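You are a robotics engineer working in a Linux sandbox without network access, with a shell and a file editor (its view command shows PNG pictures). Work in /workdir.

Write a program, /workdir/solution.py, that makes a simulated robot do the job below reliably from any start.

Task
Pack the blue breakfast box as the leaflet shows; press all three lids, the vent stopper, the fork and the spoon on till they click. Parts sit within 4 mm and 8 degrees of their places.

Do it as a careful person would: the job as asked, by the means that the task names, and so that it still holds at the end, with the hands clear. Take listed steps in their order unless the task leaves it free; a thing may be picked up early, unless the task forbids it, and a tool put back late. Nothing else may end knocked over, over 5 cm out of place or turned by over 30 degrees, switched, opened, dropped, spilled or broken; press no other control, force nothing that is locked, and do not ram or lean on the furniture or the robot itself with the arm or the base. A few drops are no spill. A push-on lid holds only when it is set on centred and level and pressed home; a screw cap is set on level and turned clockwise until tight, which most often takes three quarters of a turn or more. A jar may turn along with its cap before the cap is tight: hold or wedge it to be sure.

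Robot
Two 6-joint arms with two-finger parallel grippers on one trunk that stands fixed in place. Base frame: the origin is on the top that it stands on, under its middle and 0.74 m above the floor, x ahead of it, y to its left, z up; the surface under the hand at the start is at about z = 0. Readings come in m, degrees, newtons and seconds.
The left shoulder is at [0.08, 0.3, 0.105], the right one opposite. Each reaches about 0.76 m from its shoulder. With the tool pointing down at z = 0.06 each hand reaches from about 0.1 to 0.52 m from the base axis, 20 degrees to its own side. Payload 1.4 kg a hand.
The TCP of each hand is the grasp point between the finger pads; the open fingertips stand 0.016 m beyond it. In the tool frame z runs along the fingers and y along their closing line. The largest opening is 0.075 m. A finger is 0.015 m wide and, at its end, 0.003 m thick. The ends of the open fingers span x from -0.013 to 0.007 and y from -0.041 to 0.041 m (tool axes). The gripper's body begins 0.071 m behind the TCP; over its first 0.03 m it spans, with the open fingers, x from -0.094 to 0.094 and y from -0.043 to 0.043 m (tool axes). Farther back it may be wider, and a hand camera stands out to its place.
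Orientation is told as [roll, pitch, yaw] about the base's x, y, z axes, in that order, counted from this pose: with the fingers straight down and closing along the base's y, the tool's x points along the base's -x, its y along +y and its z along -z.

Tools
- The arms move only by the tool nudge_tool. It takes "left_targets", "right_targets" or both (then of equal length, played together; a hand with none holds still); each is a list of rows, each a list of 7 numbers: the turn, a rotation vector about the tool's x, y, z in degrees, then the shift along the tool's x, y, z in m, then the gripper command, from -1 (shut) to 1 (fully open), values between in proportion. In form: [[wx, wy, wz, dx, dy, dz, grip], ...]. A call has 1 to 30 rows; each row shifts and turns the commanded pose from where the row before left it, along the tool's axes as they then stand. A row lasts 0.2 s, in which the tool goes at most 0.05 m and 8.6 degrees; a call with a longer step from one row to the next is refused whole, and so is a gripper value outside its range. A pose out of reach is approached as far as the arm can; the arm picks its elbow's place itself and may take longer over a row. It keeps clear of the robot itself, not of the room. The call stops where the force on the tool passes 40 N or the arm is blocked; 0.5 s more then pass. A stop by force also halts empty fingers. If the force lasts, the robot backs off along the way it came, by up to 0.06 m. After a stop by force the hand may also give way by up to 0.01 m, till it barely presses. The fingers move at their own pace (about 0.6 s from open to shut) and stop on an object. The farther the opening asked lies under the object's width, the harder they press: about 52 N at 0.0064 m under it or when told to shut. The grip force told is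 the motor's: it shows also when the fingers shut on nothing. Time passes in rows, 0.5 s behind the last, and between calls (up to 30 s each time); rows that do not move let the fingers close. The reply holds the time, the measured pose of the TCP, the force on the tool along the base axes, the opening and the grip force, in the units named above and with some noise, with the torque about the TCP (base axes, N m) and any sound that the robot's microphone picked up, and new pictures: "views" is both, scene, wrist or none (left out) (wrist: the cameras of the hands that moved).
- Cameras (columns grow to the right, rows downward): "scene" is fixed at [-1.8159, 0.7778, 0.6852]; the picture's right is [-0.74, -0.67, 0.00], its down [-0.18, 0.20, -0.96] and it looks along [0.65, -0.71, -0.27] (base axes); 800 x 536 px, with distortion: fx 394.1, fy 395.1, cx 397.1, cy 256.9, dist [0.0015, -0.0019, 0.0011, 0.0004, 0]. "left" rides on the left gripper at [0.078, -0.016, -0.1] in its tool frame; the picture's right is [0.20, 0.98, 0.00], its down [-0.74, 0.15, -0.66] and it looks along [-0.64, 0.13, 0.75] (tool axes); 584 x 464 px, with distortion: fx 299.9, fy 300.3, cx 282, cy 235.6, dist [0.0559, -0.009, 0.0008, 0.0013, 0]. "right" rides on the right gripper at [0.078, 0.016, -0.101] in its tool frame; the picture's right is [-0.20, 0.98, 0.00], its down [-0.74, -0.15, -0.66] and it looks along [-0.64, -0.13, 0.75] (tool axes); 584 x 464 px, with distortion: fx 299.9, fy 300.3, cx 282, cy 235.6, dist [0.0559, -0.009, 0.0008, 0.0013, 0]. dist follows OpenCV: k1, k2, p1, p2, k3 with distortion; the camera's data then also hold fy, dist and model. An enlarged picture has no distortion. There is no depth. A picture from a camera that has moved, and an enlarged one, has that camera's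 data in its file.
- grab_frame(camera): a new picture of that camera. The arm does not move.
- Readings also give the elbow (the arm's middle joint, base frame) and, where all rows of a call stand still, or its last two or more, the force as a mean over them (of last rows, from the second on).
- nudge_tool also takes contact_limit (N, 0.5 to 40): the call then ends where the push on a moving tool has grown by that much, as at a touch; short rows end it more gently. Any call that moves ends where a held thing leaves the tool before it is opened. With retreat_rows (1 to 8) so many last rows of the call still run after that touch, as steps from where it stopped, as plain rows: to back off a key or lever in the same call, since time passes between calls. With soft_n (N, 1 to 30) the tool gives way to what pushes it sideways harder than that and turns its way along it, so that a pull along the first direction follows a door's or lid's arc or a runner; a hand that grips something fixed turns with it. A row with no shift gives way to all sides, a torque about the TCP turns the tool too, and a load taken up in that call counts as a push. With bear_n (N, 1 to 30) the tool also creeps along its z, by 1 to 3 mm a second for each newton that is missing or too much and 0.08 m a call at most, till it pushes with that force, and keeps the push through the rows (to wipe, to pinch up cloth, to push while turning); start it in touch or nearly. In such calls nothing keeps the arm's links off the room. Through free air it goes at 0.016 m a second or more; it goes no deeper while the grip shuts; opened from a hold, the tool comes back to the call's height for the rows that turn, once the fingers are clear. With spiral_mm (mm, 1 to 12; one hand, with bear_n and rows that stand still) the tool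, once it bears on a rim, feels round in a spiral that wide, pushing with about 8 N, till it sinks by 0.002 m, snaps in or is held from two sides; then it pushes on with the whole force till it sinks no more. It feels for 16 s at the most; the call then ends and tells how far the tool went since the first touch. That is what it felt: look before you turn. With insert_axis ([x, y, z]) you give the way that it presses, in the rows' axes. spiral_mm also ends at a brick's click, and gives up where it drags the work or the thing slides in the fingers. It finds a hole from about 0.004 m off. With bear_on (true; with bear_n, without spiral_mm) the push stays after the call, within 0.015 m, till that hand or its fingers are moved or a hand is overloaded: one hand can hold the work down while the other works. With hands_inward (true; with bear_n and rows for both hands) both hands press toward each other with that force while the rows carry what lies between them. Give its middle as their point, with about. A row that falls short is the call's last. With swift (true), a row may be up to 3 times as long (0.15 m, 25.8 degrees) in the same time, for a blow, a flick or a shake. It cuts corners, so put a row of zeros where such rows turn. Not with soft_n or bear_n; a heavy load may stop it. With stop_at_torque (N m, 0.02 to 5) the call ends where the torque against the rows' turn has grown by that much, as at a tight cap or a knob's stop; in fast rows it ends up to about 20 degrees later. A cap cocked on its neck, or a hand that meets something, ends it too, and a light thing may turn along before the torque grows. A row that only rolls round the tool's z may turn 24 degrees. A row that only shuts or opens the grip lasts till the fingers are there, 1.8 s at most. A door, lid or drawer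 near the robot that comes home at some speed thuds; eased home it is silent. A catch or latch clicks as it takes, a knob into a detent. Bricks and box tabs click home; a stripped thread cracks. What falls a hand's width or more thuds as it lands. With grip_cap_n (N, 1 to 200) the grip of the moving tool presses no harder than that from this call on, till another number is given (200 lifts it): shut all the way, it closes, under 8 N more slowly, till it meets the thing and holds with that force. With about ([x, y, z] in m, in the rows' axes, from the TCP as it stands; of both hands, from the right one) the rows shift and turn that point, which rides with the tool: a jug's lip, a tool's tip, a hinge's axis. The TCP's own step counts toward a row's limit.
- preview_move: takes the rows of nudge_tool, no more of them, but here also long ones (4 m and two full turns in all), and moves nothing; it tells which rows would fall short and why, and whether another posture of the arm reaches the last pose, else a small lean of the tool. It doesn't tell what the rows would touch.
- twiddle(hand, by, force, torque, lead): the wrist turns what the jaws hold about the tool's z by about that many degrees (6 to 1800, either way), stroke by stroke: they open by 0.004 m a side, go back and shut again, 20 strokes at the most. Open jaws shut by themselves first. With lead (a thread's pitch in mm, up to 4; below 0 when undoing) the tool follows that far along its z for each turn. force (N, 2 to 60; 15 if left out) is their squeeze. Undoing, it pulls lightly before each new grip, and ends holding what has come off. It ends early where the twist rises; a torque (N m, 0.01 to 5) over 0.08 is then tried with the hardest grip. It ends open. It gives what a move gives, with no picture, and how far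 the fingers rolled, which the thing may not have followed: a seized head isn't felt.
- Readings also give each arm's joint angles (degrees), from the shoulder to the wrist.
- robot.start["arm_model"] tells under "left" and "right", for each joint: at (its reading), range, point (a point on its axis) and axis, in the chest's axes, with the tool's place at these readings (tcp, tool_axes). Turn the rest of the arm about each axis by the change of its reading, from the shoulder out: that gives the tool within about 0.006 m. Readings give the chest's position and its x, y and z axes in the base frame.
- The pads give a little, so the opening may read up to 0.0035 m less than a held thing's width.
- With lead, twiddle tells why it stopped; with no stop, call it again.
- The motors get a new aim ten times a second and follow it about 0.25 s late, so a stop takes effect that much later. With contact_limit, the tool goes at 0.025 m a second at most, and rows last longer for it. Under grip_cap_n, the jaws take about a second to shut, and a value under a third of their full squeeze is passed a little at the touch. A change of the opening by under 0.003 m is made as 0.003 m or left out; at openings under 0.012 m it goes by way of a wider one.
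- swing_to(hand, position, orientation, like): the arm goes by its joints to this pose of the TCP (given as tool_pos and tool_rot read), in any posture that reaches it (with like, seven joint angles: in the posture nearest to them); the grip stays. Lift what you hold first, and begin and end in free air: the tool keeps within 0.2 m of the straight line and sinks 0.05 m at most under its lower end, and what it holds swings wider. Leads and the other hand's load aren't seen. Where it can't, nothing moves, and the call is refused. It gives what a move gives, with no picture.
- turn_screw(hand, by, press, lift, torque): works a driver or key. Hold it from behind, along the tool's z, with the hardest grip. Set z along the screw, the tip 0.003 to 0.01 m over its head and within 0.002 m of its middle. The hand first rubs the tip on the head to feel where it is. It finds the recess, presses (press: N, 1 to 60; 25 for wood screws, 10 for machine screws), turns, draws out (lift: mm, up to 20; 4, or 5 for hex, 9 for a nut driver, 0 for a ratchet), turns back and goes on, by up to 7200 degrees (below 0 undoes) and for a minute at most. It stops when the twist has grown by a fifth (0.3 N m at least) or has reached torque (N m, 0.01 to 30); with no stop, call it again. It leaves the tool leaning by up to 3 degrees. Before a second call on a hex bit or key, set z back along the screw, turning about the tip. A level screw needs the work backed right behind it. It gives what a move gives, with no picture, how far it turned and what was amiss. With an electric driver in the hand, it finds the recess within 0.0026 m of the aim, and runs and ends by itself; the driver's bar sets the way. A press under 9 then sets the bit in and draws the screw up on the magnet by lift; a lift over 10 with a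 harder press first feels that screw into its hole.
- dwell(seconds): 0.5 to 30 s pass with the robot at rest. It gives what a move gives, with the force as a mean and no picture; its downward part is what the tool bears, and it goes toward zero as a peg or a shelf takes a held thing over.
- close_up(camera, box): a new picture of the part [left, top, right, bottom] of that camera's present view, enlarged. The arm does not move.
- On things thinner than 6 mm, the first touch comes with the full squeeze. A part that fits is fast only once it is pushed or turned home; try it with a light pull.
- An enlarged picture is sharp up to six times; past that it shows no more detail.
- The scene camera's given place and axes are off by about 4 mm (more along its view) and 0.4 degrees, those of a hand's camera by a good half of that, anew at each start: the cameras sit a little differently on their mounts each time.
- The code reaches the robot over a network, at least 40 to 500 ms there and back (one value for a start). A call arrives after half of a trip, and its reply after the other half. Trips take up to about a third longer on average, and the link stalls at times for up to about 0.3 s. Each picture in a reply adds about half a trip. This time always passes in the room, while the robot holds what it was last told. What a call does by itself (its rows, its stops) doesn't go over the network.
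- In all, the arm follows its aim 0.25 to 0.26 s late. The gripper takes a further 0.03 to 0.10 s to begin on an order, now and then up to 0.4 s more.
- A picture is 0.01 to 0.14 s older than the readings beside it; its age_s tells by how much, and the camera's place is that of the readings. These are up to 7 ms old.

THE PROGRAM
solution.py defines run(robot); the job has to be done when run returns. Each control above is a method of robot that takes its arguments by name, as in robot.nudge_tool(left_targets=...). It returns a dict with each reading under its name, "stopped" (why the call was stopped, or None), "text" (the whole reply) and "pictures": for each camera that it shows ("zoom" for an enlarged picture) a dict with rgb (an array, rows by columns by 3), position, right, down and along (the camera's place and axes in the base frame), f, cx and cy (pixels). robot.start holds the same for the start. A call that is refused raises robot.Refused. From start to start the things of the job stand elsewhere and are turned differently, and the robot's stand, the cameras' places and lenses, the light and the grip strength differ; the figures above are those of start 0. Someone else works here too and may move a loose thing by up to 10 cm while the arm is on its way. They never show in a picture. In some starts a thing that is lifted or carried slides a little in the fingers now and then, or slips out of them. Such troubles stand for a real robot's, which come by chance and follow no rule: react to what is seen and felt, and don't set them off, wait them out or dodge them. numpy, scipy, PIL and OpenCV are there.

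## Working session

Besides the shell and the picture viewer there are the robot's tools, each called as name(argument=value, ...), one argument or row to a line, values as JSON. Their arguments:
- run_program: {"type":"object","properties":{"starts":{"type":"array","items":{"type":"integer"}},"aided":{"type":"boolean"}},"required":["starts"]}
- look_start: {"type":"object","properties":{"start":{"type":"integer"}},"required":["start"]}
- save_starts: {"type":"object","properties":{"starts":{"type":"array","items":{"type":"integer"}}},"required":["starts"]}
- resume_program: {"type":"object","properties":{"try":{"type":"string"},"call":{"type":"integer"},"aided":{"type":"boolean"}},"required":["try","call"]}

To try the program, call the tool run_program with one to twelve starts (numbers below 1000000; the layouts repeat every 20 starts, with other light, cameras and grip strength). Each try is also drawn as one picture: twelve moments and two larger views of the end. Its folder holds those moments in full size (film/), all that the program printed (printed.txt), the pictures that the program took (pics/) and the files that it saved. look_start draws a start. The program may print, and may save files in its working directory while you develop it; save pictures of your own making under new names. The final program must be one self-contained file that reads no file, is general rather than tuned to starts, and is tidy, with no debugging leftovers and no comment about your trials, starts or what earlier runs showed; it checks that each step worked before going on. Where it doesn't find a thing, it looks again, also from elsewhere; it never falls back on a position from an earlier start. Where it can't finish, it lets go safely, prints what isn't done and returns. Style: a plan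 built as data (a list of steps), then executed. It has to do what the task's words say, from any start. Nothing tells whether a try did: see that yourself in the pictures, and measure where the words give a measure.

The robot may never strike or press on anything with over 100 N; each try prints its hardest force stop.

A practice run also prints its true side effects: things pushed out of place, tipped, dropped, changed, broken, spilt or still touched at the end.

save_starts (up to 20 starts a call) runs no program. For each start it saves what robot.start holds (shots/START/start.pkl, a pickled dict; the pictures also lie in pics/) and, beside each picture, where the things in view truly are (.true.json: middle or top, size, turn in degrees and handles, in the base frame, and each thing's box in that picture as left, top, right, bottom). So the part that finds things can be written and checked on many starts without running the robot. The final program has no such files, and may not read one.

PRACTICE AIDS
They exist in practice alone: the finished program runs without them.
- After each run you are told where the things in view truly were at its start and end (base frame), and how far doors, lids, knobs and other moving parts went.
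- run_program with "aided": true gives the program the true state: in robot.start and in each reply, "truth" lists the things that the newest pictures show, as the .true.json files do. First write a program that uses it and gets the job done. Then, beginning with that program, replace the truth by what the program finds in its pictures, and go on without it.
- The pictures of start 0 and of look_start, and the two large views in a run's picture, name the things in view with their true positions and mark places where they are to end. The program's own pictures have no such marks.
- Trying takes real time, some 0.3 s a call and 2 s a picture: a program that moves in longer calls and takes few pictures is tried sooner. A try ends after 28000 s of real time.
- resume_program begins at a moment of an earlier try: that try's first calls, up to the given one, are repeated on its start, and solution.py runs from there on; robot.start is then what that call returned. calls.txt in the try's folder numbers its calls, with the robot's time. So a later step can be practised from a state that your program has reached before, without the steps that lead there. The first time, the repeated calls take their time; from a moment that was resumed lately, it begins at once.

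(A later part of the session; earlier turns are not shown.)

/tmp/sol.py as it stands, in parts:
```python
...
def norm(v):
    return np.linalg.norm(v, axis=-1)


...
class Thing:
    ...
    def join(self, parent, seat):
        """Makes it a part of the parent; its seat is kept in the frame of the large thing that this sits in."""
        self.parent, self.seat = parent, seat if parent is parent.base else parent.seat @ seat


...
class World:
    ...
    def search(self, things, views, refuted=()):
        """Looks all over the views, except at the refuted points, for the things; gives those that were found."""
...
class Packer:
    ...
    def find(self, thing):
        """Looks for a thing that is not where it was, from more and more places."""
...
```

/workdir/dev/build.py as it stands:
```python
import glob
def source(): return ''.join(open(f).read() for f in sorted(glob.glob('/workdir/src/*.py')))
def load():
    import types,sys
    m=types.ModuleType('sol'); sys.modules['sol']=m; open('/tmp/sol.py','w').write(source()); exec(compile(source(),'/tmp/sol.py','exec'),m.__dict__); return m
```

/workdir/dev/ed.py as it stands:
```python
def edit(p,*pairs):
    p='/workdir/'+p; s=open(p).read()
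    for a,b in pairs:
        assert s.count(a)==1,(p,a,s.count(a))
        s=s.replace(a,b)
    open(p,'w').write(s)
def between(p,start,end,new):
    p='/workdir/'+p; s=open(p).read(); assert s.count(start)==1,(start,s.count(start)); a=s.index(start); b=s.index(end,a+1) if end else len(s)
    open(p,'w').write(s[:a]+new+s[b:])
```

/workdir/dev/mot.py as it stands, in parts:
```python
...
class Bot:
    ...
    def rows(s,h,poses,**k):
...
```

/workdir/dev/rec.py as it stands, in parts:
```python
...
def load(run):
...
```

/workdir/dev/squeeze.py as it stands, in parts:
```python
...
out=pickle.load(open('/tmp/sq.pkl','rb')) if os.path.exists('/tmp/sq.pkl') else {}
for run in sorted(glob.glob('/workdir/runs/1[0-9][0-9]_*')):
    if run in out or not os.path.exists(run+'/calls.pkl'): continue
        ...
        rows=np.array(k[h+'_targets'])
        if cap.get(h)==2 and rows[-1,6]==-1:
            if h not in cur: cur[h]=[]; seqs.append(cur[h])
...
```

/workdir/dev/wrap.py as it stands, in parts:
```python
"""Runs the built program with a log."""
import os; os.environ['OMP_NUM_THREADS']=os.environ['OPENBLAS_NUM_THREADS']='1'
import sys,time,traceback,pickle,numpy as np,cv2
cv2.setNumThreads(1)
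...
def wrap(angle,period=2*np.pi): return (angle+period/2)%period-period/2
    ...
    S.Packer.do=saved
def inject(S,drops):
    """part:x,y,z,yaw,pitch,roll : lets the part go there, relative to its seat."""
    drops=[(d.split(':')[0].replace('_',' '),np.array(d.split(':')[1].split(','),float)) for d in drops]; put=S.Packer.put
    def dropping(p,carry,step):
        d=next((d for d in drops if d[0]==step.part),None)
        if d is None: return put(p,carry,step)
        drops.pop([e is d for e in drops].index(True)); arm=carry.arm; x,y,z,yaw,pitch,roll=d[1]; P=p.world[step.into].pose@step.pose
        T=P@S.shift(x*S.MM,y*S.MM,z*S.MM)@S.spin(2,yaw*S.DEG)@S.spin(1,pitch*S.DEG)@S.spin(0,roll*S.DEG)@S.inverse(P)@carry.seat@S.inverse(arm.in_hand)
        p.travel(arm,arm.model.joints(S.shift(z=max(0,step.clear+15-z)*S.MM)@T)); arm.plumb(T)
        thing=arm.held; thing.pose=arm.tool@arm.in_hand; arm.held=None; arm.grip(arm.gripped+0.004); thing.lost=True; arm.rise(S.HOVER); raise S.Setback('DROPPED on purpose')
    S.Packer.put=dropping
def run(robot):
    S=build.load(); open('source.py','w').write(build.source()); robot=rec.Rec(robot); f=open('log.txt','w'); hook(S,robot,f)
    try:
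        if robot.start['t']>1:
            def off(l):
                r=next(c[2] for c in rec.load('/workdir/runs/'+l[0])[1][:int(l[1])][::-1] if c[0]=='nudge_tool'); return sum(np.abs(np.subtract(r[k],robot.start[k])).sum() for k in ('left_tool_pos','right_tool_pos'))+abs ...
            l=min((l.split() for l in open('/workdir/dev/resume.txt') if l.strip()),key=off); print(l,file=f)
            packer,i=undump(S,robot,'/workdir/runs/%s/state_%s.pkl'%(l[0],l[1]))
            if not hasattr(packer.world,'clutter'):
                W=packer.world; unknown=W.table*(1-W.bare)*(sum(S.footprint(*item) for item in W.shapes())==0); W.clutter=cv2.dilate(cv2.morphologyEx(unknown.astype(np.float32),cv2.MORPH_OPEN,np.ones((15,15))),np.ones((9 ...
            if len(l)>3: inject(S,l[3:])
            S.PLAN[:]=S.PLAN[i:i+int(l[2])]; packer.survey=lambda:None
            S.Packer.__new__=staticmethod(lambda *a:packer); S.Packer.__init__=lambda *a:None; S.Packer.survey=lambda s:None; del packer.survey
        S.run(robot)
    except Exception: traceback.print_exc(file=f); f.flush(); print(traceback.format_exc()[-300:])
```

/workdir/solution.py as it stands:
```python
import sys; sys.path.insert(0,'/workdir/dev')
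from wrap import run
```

run_program(
  starts=[510,511,512,513,514,515,516,517,518,519,520,521],
)

```text
start 510: the program ran to its end; ended at 914 s after 515 calls; force stops 0; side effects: none; picture: runs/150_start510/film.png
truly, at the start (base frame, m): blue breakfast box middle [0.333, -0.009, 0.028], turned -91.0 degrees; long divider middle [0.404, 0.178, 0.033], turned -90.0 degrees; short divider middle [0.259, 0.18, 0.033], turned 0.0 degrees; green dip pot middle [0.175, 0.222, 0.023], turned -60.0 degrees; red dip pot middle [0.234, 0.345, 0.028], turned -90.0 degrees; toasted sandwich middle [0.48, 0.363, 0.026], turned -103.0 degrees; toasted sandwich middle [0.34, 0.355, 0.026], turned -24.0 degrees; green pot lid middle [0.314, 0.26, 0.015], turned -90.0 degrees; red pot lid middle [0.196, 0.132, 0.011], turned 121.0 degrees; box lid middle [0.392, -0.255, 0.026], turned -94.0 degrees; orange fork middle [0.224, -0.228, 0.023], turned -94.0 degrees; orange spoon middle [0.284, -0.232, 0.023], turned -94.0 degrees; grey packing board middle [0.344, 0.285, 0.013], turned -90.0 degrees; black packing board middle [0.331, -0.281, 0.009], turned -94.0 degrees; napkin middle [0.326, -0.57, 0.024], its own corners [[0.333, -0.585, 0.001], [0.389, -0.651, 0.005], [0.402, -0.579, 0.031], [0.207, -0.483, 0.003]], 23% lying open; leaflet middle [0.602, 0.003, 0.133], turned -89.0 degrees
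truly, at the end (base frame, m): blue breakfast box middle [0.332, -0.009, 0.028], turned -91.0 degrees; long divider middle [0.331, -0.031, 0.027], turned -91.0 degrees; toasted sandwich middle [0.358, 0.028, 0.02], turned 89.0 degrees; toasted sandwich middle [0.305, 0.03, 0.02], turned -90.0 degrees; green pot lid middle [0.361, -0.068, 0.037], turned -64.0 degrees; box lid middle [0.332, -0.009, 0.064], turned -91.0 degrees; orange vent stopper middle [0.331, -0.083, 0.063], turned 83.0 degrees; orange fork middle [0.289, -0.008, 0.068], turned -91.0 degrees; orange spoon middle [0.375, -0.009, 0.068], turned -91.0 degrees; napkin middle [0.326, -0.57, 0.024], its own corners [[0.333, -0.585, 0.001], [0.389, -0.651, 0.005], [0.402, -0.579, 0.031], [0.207, -0.483, 0.003]], 23% lying open; black packing board middle [0.331, -0.281, 0.009], turned -94.0 degrees; grey packing board middle [0.344, 0.285, 0.013], turned -90.0 degrees

start 511: the program ran to its end; ended at 1138 s after 495 calls; force stops 0; side effects: none; picture: runs/150_start511/film.png
truly, at the start (base frame, m): blue breakfast box middle [0.343, -0.059, 0.028], turned -98.0 degrees; long divider middle [0.404, 0.128, 0.033], turned -90.0 degrees; short divider middle [0.259, 0.13, 0.033], turned 0.0 degrees; green dip pot middle [0.165, 0.127, 0.018], turned -106.0 degrees; red dip pot middle [0.234, 0.295, 0.028], turned -90.0 degrees; toasted sandwich middle [0.278, 0.374, 0.026], turned -165.0 degrees; toasted sandwich middle [0.475, 0.237, 0.026], turned -1.0 degrees; red pot lid middle [0.115, -0.054, 0.005], turned -138.0 degrees; box lid middle [0.394, -0.329, 0.026], turned -93.0 degrees; orange fork middle [0.225, -0.305, 0.023], turned -93.0 degrees; orange spoon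 middle [0.285, -0.307, 0.023], turned -93.0 degrees; grey packing board middle [0.344, 0.235, 0.013], turned -90.0 degrees; black packing board middle [0.332, -0.356, 0.009], turned -93.0 degrees; leaflet middle [0.609, -0.047, 0.133], turned -90.0 degrees; napkin middle [0.326, -0.62, 0.024], its own corners [[0.333, -0.635, 0.001], [0.389, -0.701, 0.005], [0.402, -0.629, 0.031], [0.207, -0.533, 0.003]], 23% lying open
truly, at the end (base frame, m): blue breakfast box middle [0.346, -0.058, 0.028], turned -98.0 degrees; long divider middle [0.342, -0.08, 0.027], turned -98.0 degrees; toasted sandwich middle [0.324, -0.019, 0.02], turned 82.0 degrees; toasted sandwich middle [0.377, -0.026, 0.02], turned -98.0 degrees; box lid middle [0.346, -0.058, 0.064], turned -98.0 degrees; orange vent stopper middle [0.335, -0.132, 0.063], turned 78.0 degrees; orange fork middle [0.303, -0.052, 0.068], turned -98.0 degrees; orange spoon middle [0.388, -0.064, 0.068], turned -98.0 degrees; napkin middle [0.326, -0.62, 0.024], its own corners [[0.333, -0.635, 0.001], [0.389, -0.701, 0.005], [0.402, -0.629, 0.031], [0.207, -0.533, 0.003]], 23% lying open; black packing board middle [0.332, -0.356, 0.009], turned -93.0 degrees; grey packing board middle [0.344, 0.235, 0.013], turned -90.0 degrees

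start 512: the program ran to its end; ended at 945 s after 522 calls; force stops 0; side effects: none; picture: runs/150_start512/film.png
truly, at the start (base frame, m): blue breakfast box middle [0.346, 0.05, 0.028], turned -88.0 degrees; long divider middle [0.404, 0.228, 0.033], turned -90.0 degrees; short divider middle [0.259, 0.23, 0.033], turned 0.0 degrees; red dip pot middle [0.234, 0.395, 0.028], turned -90.0 degrees; toasted sandwich middle [0.349, 0.49, 0.025], turned 141.0 degrees; toasted sandwich middle [0.483, 0.318, 0.026], turned 20.0 degrees; green pot lid middle [0.314, 0.31, 0.015], turned -90.0 degrees; red pot lid middle [0.015, 0.131, 0.005], turned 134.0 degrees; box lid middle [0.391, -0.204, 0.026], turned -90.0 degrees; orange vent stopper middle [0.331, -0.343, 0.019], turned -141.0 degrees; orange fork middle [0.22, -0.189, 0.023], turned -90.0 degrees; orange spoon middle [0.28, -0.188, 0.023], turned -90.0 degrees; grey packing board middle [0.344, 0.335, 0.013], turned -90.0 degrees; black packing board middle [0.331, -0.235, 0.009], turned -90.0 degrees; napkin middle [0.326, -0.52, 0.024], its own corners [[0.333, -0.535, 0.001], [0.389, -0.601, 0.005], [0.402, -0.529, 0.031], [0.207, -0.433, 0.003]], 23% lying open; leaflet middle [0.613, 0.026, 0.133], turned -92.0 degrees
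truly, at the end (base frame, m): blue breakfast box middle [0.345, 0.049, 0.028], turned -89.0 degrees; long divider middle [0.346, 0.026, 0.027], turned -89.0 degrees; toasted sandwich middle [0.318, 0.086, 0.02], turned -89.0 degrees; toasted sandwich middle [0.372, 0.087, 0.02], turned -89.0 degrees; green pot lid middle [0.376, -0.009, 0.037], turned -104.0 degrees; box lid middle [0.345, 0.049, 0.064], turned -90.0 degrees; orange vent stopper middle [0.346, -0.025, 0.063], turned -34.0 degrees; orange fork middle [0.303, 0.049, 0.068], turned -89.0 degrees; orange spoon middle [0.389, 0.049, 0.068], turned -89.0 degrees; napkin middle [0.326, -0.52, 0.024], its own corners [[0.333, -0.535, 0.001], [0.389, -0.601, 0.005], [0.402, -0.529, 0.031], [0.207, -0.433, 0.003]], 23% lying open; grey packing board middle [0.344, 0.335, 0.013], turned -90.0 degrees; black packing board middle [0.331, -0.235, 0.009], turned -90.0 degrees

start 513: the program ran to its end; ended at 850 s after 487 calls; force stops 0; side effects: none; picture: runs/150_start513/film.png
truly, at the start (base frame, m): blue breakfast box middle [0.344, 0.14, 0.028], turned -90.0 degrees; long divider middle [0.404, 0.328, 0.033], turned -90.0 degrees; short divider middle [0.259, 0.33, 0.033], turned 0.0 degrees; green dip pot middle [0.452, 0.211, 0.018], turned -44.0 degrees; red dip pot middle [0.234, 0.495, 0.028], turned -90.0 degrees; toasted sandwich middle [0.456, 0.479, 0.026], turned 20.0 degrees; toasted sandwich middle [0.202, 0.235, 0.016], turned 86.0 degrees; green pot lid middle [0.314, 0.41, 0.015], turned -90.0 degrees; red pot lid middle [0.483, 0.4, 0.015], turned 87.0 degrees; box lid middle [0.439, -0.186, 0.026], turned -89.0 degrees; orange vent stopper middle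 [0.212, 0.031, 0.009], turned -47.0 degrees; orange fork middle [0.234, -0.109, 0.023], turned -90.0 degrees; orange spoon middle [0.294, -0.108, 0.023], turned -90.0 degrees; napkin middle [0.326, -0.42, 0.024], its own corners [[0.333, -0.435, 0.001], [0.389, -0.501, 0.005], [0.402, -0.429, 0.031], [0.207, -0.333, 0.003]], 23% lying open; grey packing board middle [0.344, 0.435, 0.013], turned -90.0 degrees; black packing board middle [0.344, -0.155, 0.009], turned -90.0 degrees
truly, at the end (base frame, m): blue breakfast box middle [0.343, 0.14, 0.028], turned -90.0 degrees; long divider middle [0.343, 0.119, 0.027], turned -90.0 degrees; green dip pot middle [0.373, 0.082, 0.022], turned -121.0 degrees; toasted sandwich middle [0.316, 0.176, 0.02], turned -90.0 degrees; green pot lid middle [0.373, 0.082, 0.037], turned -122.0 degrees; red pot lid middle [0.313, 0.082, 0.037], turned 12.0 degrees; box lid middle [0.343, 0.14, 0.064], turned -90.0 degrees; orange vent stopper middle [0.343, 0.066, 0.063], turned -79.0 degrees; orange fork middle [0.3, 0.141, 0.068], turned -90.0 degrees; orange spoon middle [0.386, 0.141, 0.068], turned -90.0 degrees; napkin middle [0.326, -0.42, 0.024], its own corners [[0.333, -0.435, 0.001], [0.389, -0.501, 0.005], [0.402, -0.429, 0.031], [0.207, -0.333, 0.003]], 23% lying open; grey packing board middle [0.344, 0.435, 0.013], turned -90.0 degrees

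start 514: the program ran to its end; ended at 1048 s after 579 calls; force stops 0; side effects: none; picture: runs/150_start514/film.png
truly, at the start (base frame, m): blue breakfast box middle [0.245, -0.002, 0.028], turned -102.0 degrees; long divider middle [0.354, 0.178, 0.033], turned -90.0 degrees; short divider middle [0.209, 0.18, 0.033], turned 0.0 degrees; green dip pot middle [0.16, 0.422, 0.028], turned 93.0 degrees; red dip pot middle [0.184, 0.345, 0.028], turned -90.0 degrees; toasted sandwich middle [0.45, 0.311, 0.024], turned 117.0 degrees; toasted sandwich middle [0.376, 0.444, 0.024], turned -37.0 degrees; red pot lid middle [0.078, 0.155, 0.005], turned 89.0 degrees; box lid middle [0.403, -0.346, 0.026], turned 12.0 degrees; orange fork middle [0.171, -0.258, 0.023], turned -88.0 degrees; orange spoon middle [0.231, -0.256, 0.023], turned -88.0 degrees; grey packing board middle [0.294, 0.285, 0.013], turned -90.0 degrees; black packing board middle [0.282, -0.301, 0.009], turned -88.0 degrees; napkin middle [0.276, -0.57, 0.024], its own corners [[0.283, -0.585, 0.001], [0.339, -0.651, 0.005], [0.352, -0.579, 0.031], [0.157, -0.483, 0.003]], 23% lying open; leaflet middle [0.562, 0.008, 0.133], turned -90.0 degrees
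truly, at the end (base frame, m): blue breakfast box middle [0.246, 0.001, 0.028], turned -102.0 degrees; long divider middle [0.24, -0.021, 0.027], turned -102.0 degrees; toasted sandwich middle [0.227, 0.043, 0.02], turned -102.0 degrees; toasted sandwich middle [0.281, 0.031, 0.02], turned -102.0 degrees; box lid middle [0.246, 0.001, 0.064], turned -102.0 degrees; orange vent stopper middle [0.23, -0.071, 0.063], turned 140.0 degrees; orange fork middle [0.204, 0.011, 0.068], turned -102.0 degrees; orange spoon middle [0.288, -0.008, 0.068], turned -102.0 degrees; napkin middle [0.276, -0.57, 0.024], its own corners [[0.283, -0.585, 0.001], [0.339, -0.651, 0.005], [0.352, -0.579, 0.031], [0.157, -0.483, 0.003]], 23% lying open; black packing board middle [0.282, -0.301, 0.009], turned -88.0 degrees; grey packing board middle [0.294, 0.285, 0.013], turned -90.0 degrees

start 515: the program ran to its end; ended at 1110 s after 550 calls; force stops 0; side effects: none; picture: runs/150_start515/film.png
truly, at the start (base frame, m): blue breakfast box middle [0.327, 0.06, 0.028], turned -98.0 degrees; long divider middle [0.404, 0.228, 0.033], turned -90.0 degrees; short divider middle [0.259, 0.23, 0.033], turned 0.0 degrees; green dip pot middle [0.453, 0.504, 0.023], turned 83.0 degrees; red dip pot middle [0.234, 0.395, 0.028], turned -90.0 degrees; toasted sandwich middle [0.474, 0.351, 0.026], turned -153.0 degrees; toasted sandwich middle [0.166, 0.138, 0.016], turned -100.0 degrees; green pot lid middle [0.314, 0.31, 0.015], turned -90.0 degrees; red pot lid middle [0.191, 0.28, 0.014], turned 141.0 degrees; box lid middle [0.404, -0.225, 0.026], turned -90.0 degrees; orange vent stopper middle [0.259, -0.086, 0.009], turned 168.0 degrees; orange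 fork middle [0.234, -0.209, 0.023], turned -90.0 degrees; orange spoon middle [0.294, -0.208, 0.023], turned -90.0 degrees; grey packing board middle [0.344, 0.335, 0.013], turned -90.0 degrees; black packing board middle [0.344, -0.255, 0.009], turned -90.0 degrees; napkin middle [0.326, -0.52, 0.024], its own corners [[0.333, -0.535, 0.001], [0.389, -0.601, 0.005], [0.402, -0.529, 0.031], [0.207, -0.433, 0.003]], 23% lying open
truly, at the end (base frame, m): blue breakfast box middle [0.326, 0.061, 0.028], turned -98.0 degrees; long divider middle [0.323, 0.04, 0.027], turned -98.0 degrees; green dip pot middle [0.348, -0.001, 0.022], turned -2.0 degrees; toasted sandwich middle [0.305, 0.101, 0.02], turned 82.0 degrees; green pot lid middle [0.348, -0.001, 0.037], turned -21.0 degrees; box lid middle [0.326, 0.061, 0.064], turned -98.0 degrees; orange vent stopper middle [0.316, -0.012, 0.063], turned 176.0 degrees; orange fork middle [0.284, 0.068, 0.068], turned -98.0 degrees; orange spoon middle [0.369, 0.056, 0.068], turned -98.0 degrees; napkin middle [0.326, -0.52, 0.024], its own corners [[0.333, -0.535, 0.001], [0.389, -0.601, 0.005], [0.402, -0.529, 0.031], [0.207, -0.433, 0.003]], 23% lying open; grey packing board middle [0.344, 0.335, 0.013], turned -90.0 degrees; black packing board middle [0.344, -0.255, 0.009], turned -90.0 degrees

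start 516: the program ran to its end; ended at 892 s after 511 calls; force stops 0; side effects: none; picture: runs/150_start516/film.png
truly, at the start (base frame, m): blue breakfast box middle [0.317, -0.078, 0.028], turned -104.0 degrees; long divider middle [0.404, 0.128, 0.033], turned -90.0 degrees; short divider middle [0.259, 0.13, 0.033], turned 0.0 degrees; green dip pot middle [0.175, 0.103, 0.023], turned -60.0 degrees; toasted sandwich middle [0.394, 0.323, 0.026], turned 179.0 degrees; toasted sandwich middle [0.419, 0.218, 0.026], turned 0.0 degrees; green pot lid middle [0.314, 0.21, 0.015], turned -90.0 degrees; red pot lid middle [0.285, 0.391, 0.013], turned 1.0 degrees; box lid middle [0.404, -0.325, 0.026], turned -90.0 degrees; orange fork middle [0.234, -0.309, 0.023], turned -90.0 degrees; orange spoon middle [0.294, -0.308, 0.023], turned -90.0 degrees; black packing board middle [0.344, -0.355, 0.009], turned -90.0 degrees; grey packing board middle [0.344, 0.235, 0.013], turned -90.0 degrees; leaflet middle [0.608, -0.072, 0.133], turned -87.0 degrees; napkin middle [0.326, -0.62, 0.024], its own corners [[0.333, -0.635, 0.001], [0.389, -0.701, 0.005], [0.402, -0.629, 0.031], [0.207, -0.533, 0.003]], 23% lying open
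truly, at the end (base frame, m): blue breakfast box middle [0.316, -0.079, 0.028], turned -103.0 degrees; long divider middle [0.311, -0.1, 0.027], turned -103.0 degrees; toasted sandwich middle [0.3, -0.035, 0.02], turned 77.0 degrees; toasted sandwich middle [0.35, -0.049, 0.02], turned -104.0 degrees; red pot lid middle [0.273, -0.128, 0.037], turned -116.0 degrees; box lid middle [0.316, -0.079, 0.064], turned -103.0 degrees; orange vent stopper middle [0.299, -0.151, 0.063], turned 15.0 degrees; orange fork middle [0.275, -0.069, 0.068], turned -103.0 degrees; orange spoon middle [0.358, -0.088, 0.068], turned -103.0 degrees; napkin middle [0.326, -0.62, 0.024], its own corners [[0.333, -0.635, 0.001], [0.389, -0.701, 0.005], [0.402, -0.629, 0.031], [0.207, -0.533, 0.003]], 23% lying open; black packing board middle [0.344, -0.355, 0.009], turned -90.0 degrees; grey packing board middle [0.344, 0.235, 0.013], turned -90.0 degrees

start 517: the program ran to its end; ended at 1111 s after 612 calls; force stops 0; side effects: none; picture: runs/150_start517/film.png
truly, at the start (base frame, m): blue breakfast box middle [0.295, -0.049, 0.028], turned -93.0 degrees; long divider middle [0.354, 0.128, 0.033], turned -90.0 degrees; short divider middle [0.209, 0.13, 0.033], turned 0.0 degrees; green dip pot middle [0.125, 0.207, 0.023], turned -12.0 degrees; red dip pot middle [0.184, 0.295, 0.028], turned -90.0 degrees; toasted sandwich middle [0.297, 0.404, 0.023], turned 118.0 degrees; toasted sandwich middle [0.09, 0.127, 0.016], turned -3.0 degrees; red pot lid middle [0.186, 0.369, 0.015], turned 75.0 degrees; box lid middle [0.343, -0.299, 0.026], turned -92.0 degrees; orange fork middle [0.173, -0.277, 0.023], turned -92.0 degrees; orange spoon middle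 [0.233, -0.279, 0.023], turned -92.0 degrees; black packing board middle [0.282, -0.327, 0.009], turned -92.0 degrees; grey packing board middle [0.294, 0.235, 0.013], turned -90.0 degrees; leaflet middle [0.551, -0.073, 0.133], turned -89.0 degrees; napkin middle [0.276, -0.62, 0.024], its own corners [[0.283, -0.635, 0.001], [0.339, -0.701, 0.005], [0.352, -0.629, 0.031], [0.157, -0.533, 0.003]], 23% lying open
truly, at the end (base frame, m): blue breakfast box middle [0.294, -0.053, 0.028], turned -92.0 degrees; long divider middle [0.293, -0.075, 0.027], turned -92.0 degrees; toasted sandwich middle [0.269, -0.013, 0.02], turned -92.0 degrees; box lid middle [0.294, -0.053, 0.064], turned -92.0 degrees; orange vent stopper middle [0.292, -0.127, 0.063], turned -18.0 degrees; orange fork middle [0.251, -0.051, 0.068], turned -93.0 degrees; orange spoon middle [0.337, -0.054, 0.068], turned -92.0 degrees; napkin middle [0.276, -0.62, 0.024], its own corners [[0.283, -0.635, 0.001], [0.339, -0.701, 0.005], [0.352, -0.629, 0.031], [0.157, -0.533, 0.003]], 23% lying open; black packing board middle [0.282, -0.327, 0.009], turned -92.0 degrees; grey packing board middle [0.294, 0.235, 0.013], turned -90.0 degrees

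start 518: the program ran to its end; ended at 1359 s after 586 calls; force stops 0; side effects: none; picture: runs/150_start518/film.png
truly, at the start (base frame, m): blue breakfast box middle [0.337, -0.066, 0.028], turned -114.0 degrees; long divider middle [0.404, 0.128, 0.033], turned -90.0 degrees; short divider middle [0.259, 0.13, 0.033], turned 0.0 degrees; green dip pot middle [0.136, 0.159, 0.018], turned 177.0 degrees; red dip pot middle [0.234, 0.295, 0.028], turned -90.0 degrees; toasted sandwich middle [0.468, 0.38, 0.026], turned 16.0 degrees; toasted sandwich middle [0.419, 0.218, 0.026], turned 0.0 degrees; red pot lid middle [0.255, 0.363, 0.015], turned -40.0 degrees; box lid middle [0.404, -0.325, 0.026], turned -90.0 degrees; orange fork middle [0.234, -0.309, 0.023], turned -90.0 degrees; orange spoon middle [0.294, -0.308, 0.023], turned -90.0 degrees; black packing board middle [0.344, -0.355, 0.009], turned -90.0 degrees; grey packing board middle [0.344, 0.235, 0.013], turned -90.0 degrees; leaflet middle [0.603, -0.075, 0.133], turned -92.0 degrees; napkin middle [0.326, -0.62, 0.024], its own corners [[0.333, -0.635, 0.001], [0.389, -0.701, 0.005], [0.402, -0.629, 0.031], [0.207, -0.533, 0.003]], 23% lying open
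truly, at the end (base frame, m): blue breakfast box middle [0.342, -0.07, 0.028], turned -114.0 degrees; long divider middle [0.333, -0.09, 0.027], turned -114.0 degrees; toasted sandwich middle [0.332, -0.024, 0.02], turned -114.0 degrees; toasted sandwich middle [0.382, -0.046, 0.02], turned -114.0 degrees; box lid middle [0.342, -0.07, 0.064], turned -114.0 degrees; orange vent stopper middle [0.311, -0.137, 0.063], turned -98.0 degrees; orange fork middle [0.303, -0.052, 0.068], turned -114.0 degrees; orange spoon middle [0.381, -0.087, 0.068], turned -114.0 degrees; napkin middle [0.326, -0.62, 0.024], its own corners [[0.333, -0.635, 0.001], [0.389, -0.701, 0.005], [0.402, -0.629, 0.031], [0.207, -0.533, 0.003]], 23% lying open; black packing board middle [0.344, -0.355, 0.009], turned -90.0 degrees; grey packing board middle [0.344, 0.235, 0.013], turned -90.0 degrees

start 519: the program ran to its end; ended at 1163 s after 556 calls; force stops 0; side effects: none; picture: runs/150_start519/film.png
truly, at the start (base frame, m): blue breakfast box middle [0.296, -0.055, 0.028], turned -79.0 degrees; long divider middle [0.404, 0.128, 0.033], turned -90.0 degrees; short divider middle [0.259, 0.13, 0.033], turned 0.0 degrees; green dip pot middle [0.406, 0.242, 0.028], turned -62.0 degrees; red dip pot middle [0.234, 0.295, 0.028], turned -90.0 degrees; toasted sandwich middle [0.434, 0.345, 0.026], turned 129.0 degrees; toasted sandwich middle [0.268, 0.378, 0.026], turned 150.0 degrees; green pot lid middle [0.314, 0.21, 0.015], turned -90.0 degrees; red pot lid middle [0.503, 0.238, 0.013], turned -25.0 degrees; box lid middle [0.394, -0.314, 0.026], turned -92.0 degrees; orange vent stopper middle [0.154, -0.143, 0.009], turned 83.0 degrees;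 orange fork middle [0.225, -0.29, 0.023], turned -92.0 degrees; orange spoon middle [0.285, -0.292, 0.023], turned -92.0 degrees; grey packing board middle [0.344, 0.235, 0.013], turned -90.0 degrees; black packing board middle [0.333, -0.341, 0.009], turned -92.0 degrees; leaflet middle [0.596, -0.06, 0.133], turned -90.0 degrees
truly, at the end (base frame, m): blue breakfast box middle [0.302, -0.057, 0.028], turned -79.0 degrees; long divider middle [0.306, -0.078, 0.027], turned -79.0 degrees; green dip pot middle [0.341, -0.108, 0.022], turned 7.0 degrees; toasted sandwich middle [0.269, -0.025, 0.02], turned 101.0 degrees; toasted sandwich middle [0.321, -0.015, 0.02], turned 101.0 degrees; red pot lid middle [0.281, -0.12, 0.037], turned -28.0 degrees; box lid middle [0.302, -0.057, 0.064], turned -79.0 degrees; orange vent stopper middle [0.315, -0.13, 0.063], turned 121.0 degrees; orange fork middle [0.259, -0.064, 0.068], turned -79.0 degrees; orange spoon middle [0.344, -0.048, 0.068], turned -79.0 degrees; napkin middle [0.326, -0.62, 0.024], its own corners [[0.333, -0.635, 0.001], [0.389, -0.701, 0.005], [0.402, -0.629, 0.031], [0.207, -0.533, 0.003]], 23% lying open; black packing board middle [0.333, -0.341, 0.009], turned -92.0 degrees; grey packing board middle [0.344, 0.235, 0.013], turned -90.0 degrees

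start 520: the program ran to its end; ended at 961 s after 515 calls; force stops 0; side effects: none; picture: runs/150_start520/film.png
truly, at the start (base frame, m): blue breakfast box middle [0.306, -0.043, 0.028], turned -97.0 degrees; long divider middle [0.404, 0.128, 0.033], turned -90.0 degrees; short divider middle [0.259, 0.13, 0.033], turned 0.0 degrees; green dip pot middle [0.135, 0.151, 0.018], turned -166.0 degrees; red dip pot middle [0.234, 0.295, 0.028], turned -90.0 degrees; toasted sandwich middle [0.501, 0.359, 0.024], turned -55.0 degrees; toasted sandwich middle [0.173, 0.007, 0.016], turned -111.0 degrees; green pot lid middle [0.314, 0.21, 0.015], turned -90.0 degrees; red pot lid middle [0.291, 0.379, 0.015], turned -117.0 degrees; box lid middle [0.461, -0.399, 0.026], turned -171.0 degrees; orange vent stopper middle [0.163, -0.28, 0.009], turned -146.0 degrees; orange fork middle [0.234, -0.309, 0.023], turned -90.0 degrees; orange spoon middle [0.294, -0.308, 0.023], turned -90.0 degrees; black packing board middle [0.344, -0.355, 0.009], turned -90.0 degrees; grey packing board middle [0.344, 0.235, 0.013], turned -90.0 degrees; leaflet middle [0.609, -0.066, 0.133], turned -91.0 degrees
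truly, at the end (base frame, m): blue breakfast box middle [0.306, -0.047, 0.028], turned -97.0 degrees; long divider middle [0.302, -0.07, 0.027], turned -97.0 degrees; toasted sandwich middle [0.283, -0.005, 0.02], turned 83.0 degrees; red pot lid middle [0.267, -0.1, 0.037], turned 116.0 degrees; box lid middle [0.306, -0.047, 0.064], turned -97.0 degrees; orange vent stopper middle [0.296, -0.121, 0.063], turned -10.0 degrees; orange fork middle [0.263, -0.041, 0.068], turned -98.0 degrees; orange spoon middle [0.348, -0.052, 0.068], turned -97.0 degrees; napkin middle [0.326, -0.62, 0.024], its own corners [[0.333, -0.635, 0.001], [0.389, -0.701, 0.005], [0.402, -0.629, 0.031], [0.207, -0.533, 0.003]], 23% lying open; black packing board middle [0.344, -0.355, 0.009], turned -90.0 degrees; grey packing board middle [0.344, 0.235, 0.013], turned -90.0 degrees

start 521: the program ran to its end; ended at 1245 s after 617 calls; force stops 0; side effects: none; picture: runs/150_start521/film.png
truly, at the start (base frame, m): blue breakfast box middle [0.326, 0.015, 0.028], turned -97.0 degrees; long divider middle [0.404, 0.228, 0.033], turned -90.0 degrees; short divider middle [0.259, 0.23, 0.033], turned 0.0 degrees; green dip pot middle [0.24, 0.146, 0.021], turned -1.0 degrees; toasted sandwich middle [0.519, 0.322, 0.021], turned -109.0 degrees; green pot lid middle [0.314, 0.31, 0.015], turned -90.0 degrees; box lid middle [0.404, -0.225, 0.026], turned -90.0 degrees; grey packing board middle [0.344, 0.335, 0.013], turned -90.0 degrees; black packing board middle [0.344, -0.255, 0.009], turned -90.0 degrees; napkin middle [0.326, -0.52, 0.024], its own corners [[0.333, -0.535, 0.001], [0.389, -0.601, 0.005], [0.402, -0.529, 0.031], [0.207, -0.433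, 0.003]], 23% lying open; leaflet middle [0.596, 0.04, 0.133], turned -90.0 degrees
truly, at the end (base frame, m): blue breakfast box middle [0.325, 0.014, 0.028], turned -97.0 degrees; long divider middle [0.322, -0.009, 0.027], turned -97.0 degrees; toasted sandwich middle [0.302, 0.054, 0.02], turned 83.0 degrees; green pot lid middle [0.349, -0.048, 0.037], turned -82.0 degrees; box lid middle [0.325, 0.014, 0.064], turned -97.0 degrees; orange vent stopper middle [0.317, -0.06, 0.063], turned 113.0 degrees; orange fork middle [0.282, 0.019, 0.068], turned -97.0 degrees; orange spoon middle [0.368, 0.009, 0.068], turned -96.0 degrees; napkin middle [0.326, -0.52, 0.024], its own corners [[0.333, -0.535, 0.001], [0.389, -0.601, 0.005], [0.402, -0.529, 0.031], [0.207, -0.433, 0.003]], 23% lying open; grey packing board middle [0.344, 0.335, 0.013], turned -90.0 degrees; black packing board middle [0.344, -0.255, 0.009], turned -90.0 degrees
```

```bash
cd /workdir; rm -rf src_bak_150; cp -r src src_bak_150; ./sm runs/150_*; ./py squeeze.py | grep ^150 | sed 's/_start/ /'
```

```text
== 150_start510 
#144 green pot (left, 4.4, relay, 6, 20);
   
== 150_start511 
#216 green pot lid (left, 4.2, relay, 0, 0);
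   
== 150_start512 
#386 the stopper is not where it was;#390 found [403.1 -312.3 10 ] 0.000392;#396 stopper (right, 9.2, relay, 6, 40);
   
== 150_start513 
#365 the hand is empty;#369 found [219.6 51.3 -0 ] 0.000927;
   
== 150_start514 
#202 red pot lid (left, 5.1, relay, 10, 10);#297 first sandwich (left, 5, relay, 27, 30);#389 box lid (right, 9.2, relay, 10, 10);
   
== 150_start515 
#176 red pot lid (left, 7, relay, 10, 30);#390 stopper (left, 8.9, relay, 20, 26);
   
== 150_start516 
#224 green pot lid (left, 3.7, relay, 0, 0);
   
== 150_start517 
#149 green pot (left, 6.7, relay, 16, 20);#245 the box is not where it was;#253 found [286.5 -46.2 0 ] 0.00273;#446 the box lid is not where it was;#450 found [334.6 -346.6 10 ] 0.00263;
   
== 150_start518 
#234 green pot lid (left, 3.8, relay, 0, 0);#358 the hand is empty;#362 found [420.3 223.8 10 ] 0.0016;#456 stopper (right, 8.4, relay, 16, 30);
   
== 150_start519 
#145 green pot (left, 4.1, relay, 0, 0);#262 green pot lid (left, 3.9, relay, 0, 0);
   
== 150_start520 
#250 first sandwich (left, 4.8, relay, 17, 20);
   
== 150_start521 
#146 green pot (right, 13.1, relay, 0, 0);#184 green pot (left, 11.1, relay, 50, 40);#339 first sandwich (left, 8.2, relay, 17, 20);
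   
```

```bash
cd /workdir; n=0; for d in runs/*; do [ -f $d/log.txt ] && grep -q "STEP spoon" $d/log.txt && grep -q "STEP long" $d/log.txt && n=$((n+1)); done; echo full logs $n; for d in runs/*; do [ -f $d/log.txt ] && awk -v r=$(basename $d) '/STEP/{s=$3" "$4" "$5} /setback the hand is empty/{print r, s}' $d/log.txt; done | sed 's/^[0-9]*_//' | sort -u | cut -d' ' -f2- | sort | uniq -c; for d in runs/*; do [ -s $d/printed.txt ] && grep -H "Stopped" $d/printed.txt; done | sed 's/runs\///;s/\/printed.txt//;s/Not done.*//' | tail -40
```

```text
full logs 150
      3 box lid 
     13 first sandwich 
      1 fork  
      4 green pot 
      2 green pot lid
      3 red pot 
     14 second sandwich 
      1 stopper  
028_start21:Stopped, as no hand can take the second sandwich to its place. 
028_start26:Stopped, as no hand can take the second sandwich to its place. 
028_start34:Stopped, as the second sandwich is not to be seen. 
028_start35:Stopped, as there is no room to take the first sandwich. 
028_start38:Stopped, as there is no room to take the first sandwich. 
041_start64:Stopped, as the second sandwich is not to be seen. 
057_start86:Stopped, as no hand can take the second sandwich to its place. 
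063_start106:Stopped, as the long divider does not go into its place. 
064_start106:Stopped, as the long divider does not go into its place. 
065_start114:Stopped, as the second sandwich is not to be seen. 
065_start124:Stopped, as no hand can take the red pot lid to its place. 
073_start124:Stopped, as the red pot lid does not go into its place. 
075_start146:Stopped, as no hand can take the long divider to its place. 
078_start135:Stopped, as no hand can take the stopper to its place. 
079_start206:Stopped, as no hand can take the stopper to its place. 
101_start249:Stopped, as no hand can take the green pot to its place. 
101_start250:Stopped, as there is no room to shift the second sandwich. 
131_start222:Stopped, as there is no room to shift the first sandwich. 
132_start261:Stopped, as the fork is not to be seen. 
132_start263:Stopped, as the spoon is not to be seen. 
144_start261:Stopped, as there is no room to shift the first sandwich. 
146_start261:Stopped, as no hand can take the first sandwich to its place. 
148_start507:Stopped, as there is no room to shift the first sandwich. 
149_start509:Stopped, as no hand can take the second sandwich to its place. 
```

```bash
cd /workdir; sed -i 's/rows\[-1,6\]==-1/rows[-1,6]<-0.035/' dev/squeeze.py; rm -f /tmp/sq.pkl; sed -i "s#runs/1\[0-9\]\[0-9\]_\*#runs/1[5-9][0-9]_*#" dev/squeeze.py; ./py squeeze.py | sed 's/_start/ /'; cat dev/final.py
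```

```text
150 510 299 max3 0:39.6/3 end11
150 510 332 max3 0:40.0/3 end12
150 511 278 max4 0:39.8/4 end11
150 511 314 max12 0:40.9/12 1:38.1/3 end11
150 512 271 max3 0:38.6/3 end12
150 512 304 max3 0:38.6/3 end11
150 513 242 max3 0:39.5/3 end11
150 513 277 max5 0:41.0/2 1:37.0/5 end11
150 514 305 max2 0:39.5/2 end9
150 514 326 max6 0:38.9/6 1:38.1/3 end11
150 514 357 max9 0:39.6/6 1:38.7/2 16:36.8/9 end11
150 515 276 max3 0:38.7/3 end11
150 515 307 max3 0:38.7/2 end11
150 516 297 max5 0:38.6/5 end12
150 516 329 max3 0:39.0/3 end11
150 517 361 max4 0:38.9/3 end12
150 517 406 max4 0:38.9/3 end12
150 518 300 max3 0:39.5/3 end11
150 518 333 max6 0:39.5/6 1:37.2/4 end4
150 518 353 max10 0:40.3/10 1:37.8/3 3:35.3/0! 4:0.0/2 5:36.1/0 end6
150 518 379 max8 0:40.3/8 1:38.1/3 end12
150 519 340 max2 0:39.5/2 end11
150 519 373 max3 0:42.3/1 1:38.7/3 end11
150 520 259 max3 0:38.9/3 end9
150 520 280 max3 0:38.9/2 end11
150 520 316 max4 0:38.0/3 end11
150 521 348 max6 0:40.3/6 end8
150 521 372 max3 0:39.4/3 end11
150 521 416 max14 0:41.3/14 1:38.2/4 end12
"""Writes the standalone program (no notes)."""
import re,sys,ast,build
s=build.source()
s=s.replace("def note(*words):\n    pass\n\n\n","")
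s=''.join(l for l in s.splitlines(True) if not re.match(r'\s*note\(',l) and '# dev' not in l)
assert 'note' not in s
ast.parse(s)
open(sys.argv[1] if len(sys.argv)>1 else '/workdir/solution.py','w').write(s)
print(len(s.splitlines()),'lines')
```

```bash
cd /workdir; cat > dev/slips.py <<'EOF'
import rec,glob,os,re,numpy as np
seen=set()
for run in sorted(glob.glob('/workdir/runs/*')):
    if not os.path.exists(run+'/log.txt') or not os.path.exists(run+'/calls.pkl'): continue
    log=open(run+'/log.txt').read()
    if 'hand is empty' not in log or int(os.path.basename(run)[:3])<55: continue
    st,calls=rec.load(run); steps=[(int(m[1]),m[2]) for m in re.finditer(r'#(\d+)/\d+ STEP (.*)',log)]
    last={}
    for i,(n,k,r) in enumerate(calls,1):
        if n!='nudge_tool' or not isinstance(r,dict): continue
        h='left' if 'left_targets' in k else 'right'; rows=np.array(k[h+'_targets']); p=np.array(r[h+'_tool_pos'])
        if rows[-1,6]==-1 and len(rows)==1 and last.get(h,(0,0,0,1))[3]: last[h]=(r['t'],p,i,False)
        elif rows[-1,6]>-1 and len(rows)==1: last[h]=(0,p,i,True)
        if 'left the tool' in str(r['stopped']) and h in last:
            part=[s for c,s in steps if c<i][-1]; nxt=next((c[2] for c in calls[i:] if c[0]=='nudge_tool'),r)
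            key=(run.split('_')[-1],part,i)
            found=re.search(r'#(\d+)/\d+ found (.*)',log[log.find('#%d/'%next((j for j in range(i,i+6) if '#%d/'%j in log),i)):])
            if key not in seen: print(os.path.basename(run),part,i,'dt %.0f'%(r['t']-last[h][0]),'dz %.0f dxy %.0f'%((p-last[h][1])[2]*1000,np.linalg.norm((p-last[h][1])[:2])*1000),'w after %.0f'%(nxt[h+'_width']*1000),re.sub(' +',' ',found[2]) if found and int(found[1])<i+30 else '')
            seen.add(key)
EOF
./py slips.py
```

```text
057_start86 second sandwich 370 dt 780 dz 48 dxy 2 w after 0 [495.4 569.2 0. ] 0.00435
057_start86 second sandwich 407 dt 859 dz 0 dxy 0 w after 39 [497.3 573.7 0. ] 0.00308
057_start86 second sandwich 466 dt 974 dz 0 dxy 0 w after 38 [500.5 581.6 0. ] 0.0032
057_start86 second sandwich 503 dt 1041 dz 0 dxy 0 w after 38 [503.5 590.1 2.4] 15.4
065_start126 second sandwich 323 dt 628 dz 0 dxy 0 w after 38 
065_start126 fork 460 dt 3 dz 59 dxy 2 w after 0 [182.6 -37.7 18. ] 0.00134
065_start127 second sandwich 304 dt 584 dz -42 dxy 2 w after 38 [350.2 67.7 5.3] 0.000315
075_start143 second sandwich 390 dt 793 dz 8 dxy 1 w after 38 [389.4 270.7 10. ] 0.000459
078_start206 first sandwich 246 dt 479 dz 0 dxy 0 w after 38 
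078_start206 second sandwich 279 dt 548 dz 9 dxy 1 w after 37 [497.9 569.8 0. ] 0.0031
078_start206 second sandwich 301 dt 606 dz 6 dxy 1 w after 37 
078_start206 second sandwich 317 dt 639 dz 0 dxy 0 w after 38 
078_start206 box lid 371 dt 3 dz 59 dxy 1 w after 0 [350.1 474.1 10. ] 0.0102
083_start223 green pot 164 dt 8 dz 54 dxy 139 w after 0 [319.1 370.7 5.8] 3.62
083_start223 second sandwich 356 dt 793 dz 0 dxy 0 w after 38 
083_start224 first sandwich 394 dt 591 dz 0 dxy 0 w after 38 
083_start224 second sandwich 434 dt 667 dz 79 dxy 168 w after 39 [414. 212.4 10. ] 0.000671
083_start228 green pot lid 252 dt 17 dz 70 dxy 236 w after 0 [270. 80.5 6.5] 23.2
083_start228 second sandwich 391 dt 844 dz 0 dxy 0 w after 38 
083_start228 second sandwich 392 dt 845 dz 0 dxy 0 w after 38 
131_start141 green pot 195 dt 3 dz 53 dxy 1 w after 0 [439.6 281.8 10. ] 0.000207
131_start214 first sandwich 352 dt 598 dz 165 dxy 309 w after 75 [239.4 33.4 4.1] 0.000883
131_start214 box lid 470 dt 3 dz 44 dxy 1 w after 0 [ 510.5 -559.5 0. ] 0.000845
131_start222 first sandwich 307 dt 7 dz 58 dxy 2 w after 0 [339.5 289.1 10. ] 0.00112
131_start250 first sandwich 292 dt 7 dz 61 dxy 3 w after 0 [352.6 348.9 10. ] 0.00027
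132_start252 box lid 355 dt 3 dz 60 dxy 1 w after 0 [ 390.9 -201.8 10. ] 0.00283
132_start258 second sandwich 319 dt 9 dz 58 dxy 1 w after 0 [422.6 216.9 10. ] 0.00248
132_start259 green pot 155 dt 4 dz 59 dxy 1 w after 0 [403.8 239.4 10. ] 0.000829
143_start367 first sandwich 268 dt 10 dz 74 dxy 71 w after 0 [368.9 438.4 10. ] 0.000979
143_start443 first sandwich 350 dt 5 dz 12 dxy 1 w after 0 [420.4 365.4 10. ] 0.00147
144_start263 red pot 122 dt 3 dz 60 dxy 0 w after 0 [199.8 346.3 10. ] 0.000388
144_start502 first sandwich 289 dt 9 dz 61 dxy 1 w after 0 [343.3 290.2 10. ] 0.00137
144_start503 second sandwich 360 dt 8 dz 61 dxy 2 w after 0 [392.8 291.3 10. ] 0.000693
144_start505 red pot 122 dt 4 dz 87 dxy 80 w after 0 [264.9 273.3 10. ] 0.002
144_start506 first sandwich 254 dt 4 dz 10 dxy 1 w after 0 [498.6 572.3 6.1] 7.87
146_start261 first sandwich 29 dt 19 dz 62 dxy 297 w after 0 [286.5 71.3 29.2] 31.5
147_start261 first sandwich 40 dt 11 dz 76 dxy 99 w after 0 [398.8 246.8 19.5] 21.5
150_start513 stopper 363 dt 6 dz 80 dxy 25 w after 0 [219.6 51.3 -0. ] 0.000927
150_start518 second sandwich 356 dt 8 dz 60 dxy 1 w after 0 [420.3 223.8 10. ] 0.0016
```

```bash
cd /workdir; ./py - <<'EOF'
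from ed import *
edit('dev/wrap.py',
("        S.run(robot)\n","""        elif 'truth' in robot.start and os.path.exists('/workdir/dev/drops.txt'):
            import fcntl
            with open('/workdir/dev/drops.txt','r+') as q:
                fcntl.flock(q,fcntl.LOCK_EX); L=q.read().splitlines(True); q.seek(0); q.truncate(); q.write(''.join(L[1:]))
            if L: print(L[0].split(),file=f); inject(S,L[0].split())
        S.run(robot)
"""),
("def inject(S,drops):","import os\ndef inject(S,drops):"),
("x,y,z,yaw,pitch,roll=d[1]","x,y,z,yaw,pitch,roll=np.r_[d[1],0,0,0][:6]"))
EOF
cat > dev/drops.txt <<'EOF'
red_pot:-60,10,67 red_pot_lid:-50,0,40 stopper:-20,10,40
green_pot:-25,0,67 box_lid:25,15,30 fork:20,-10,35
red_pot_lid:-12,5,40 spoon:15,-15,35
green_pot_lid:-8,-8,40 fork:0,22,35
red_pot:-12,-10,67 stopper:-60,-20,40 spoon:40,20,35
first_sandwich:-30,10,66 second_sandwich:-40,-10,66 box_lid:60,-30,30,10
EOF
head -12 dev/wrap.py
```

```text
"""Runs the built program with a log."""
import os; os.environ['OMP_NUM_THREADS']=os.environ['OPENBLAS_NUM_THREADS']='1'
import sys,time,traceback,pickle,numpy as np,cv2
cv2.setNumThreads(1)
import build,rec
np.set_printoptions(precision=1,suppress=True,linewidth=200)
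NAMES={'box':'breakfast box','first sandwich':'sandwich','second sandwich':'sandwich','red pot':'red dip pot','green pot':'green dip pot','stopper':'vent stopper'}
def wrap(angle,period=2*np.pi): return (angle+period/2)%period-period/2
def consts(S):
    out={n:v for n,v in vars(S).items() if isinstance(v,S.Shape)}; out.update({'K'+n:k for n,k in S.KINDS.items()}); return out
def dump(S,packer,robot,name):
    ids={id(v):n for n,v in consts(S).items()}; ids[id(robot)]='robot'
```

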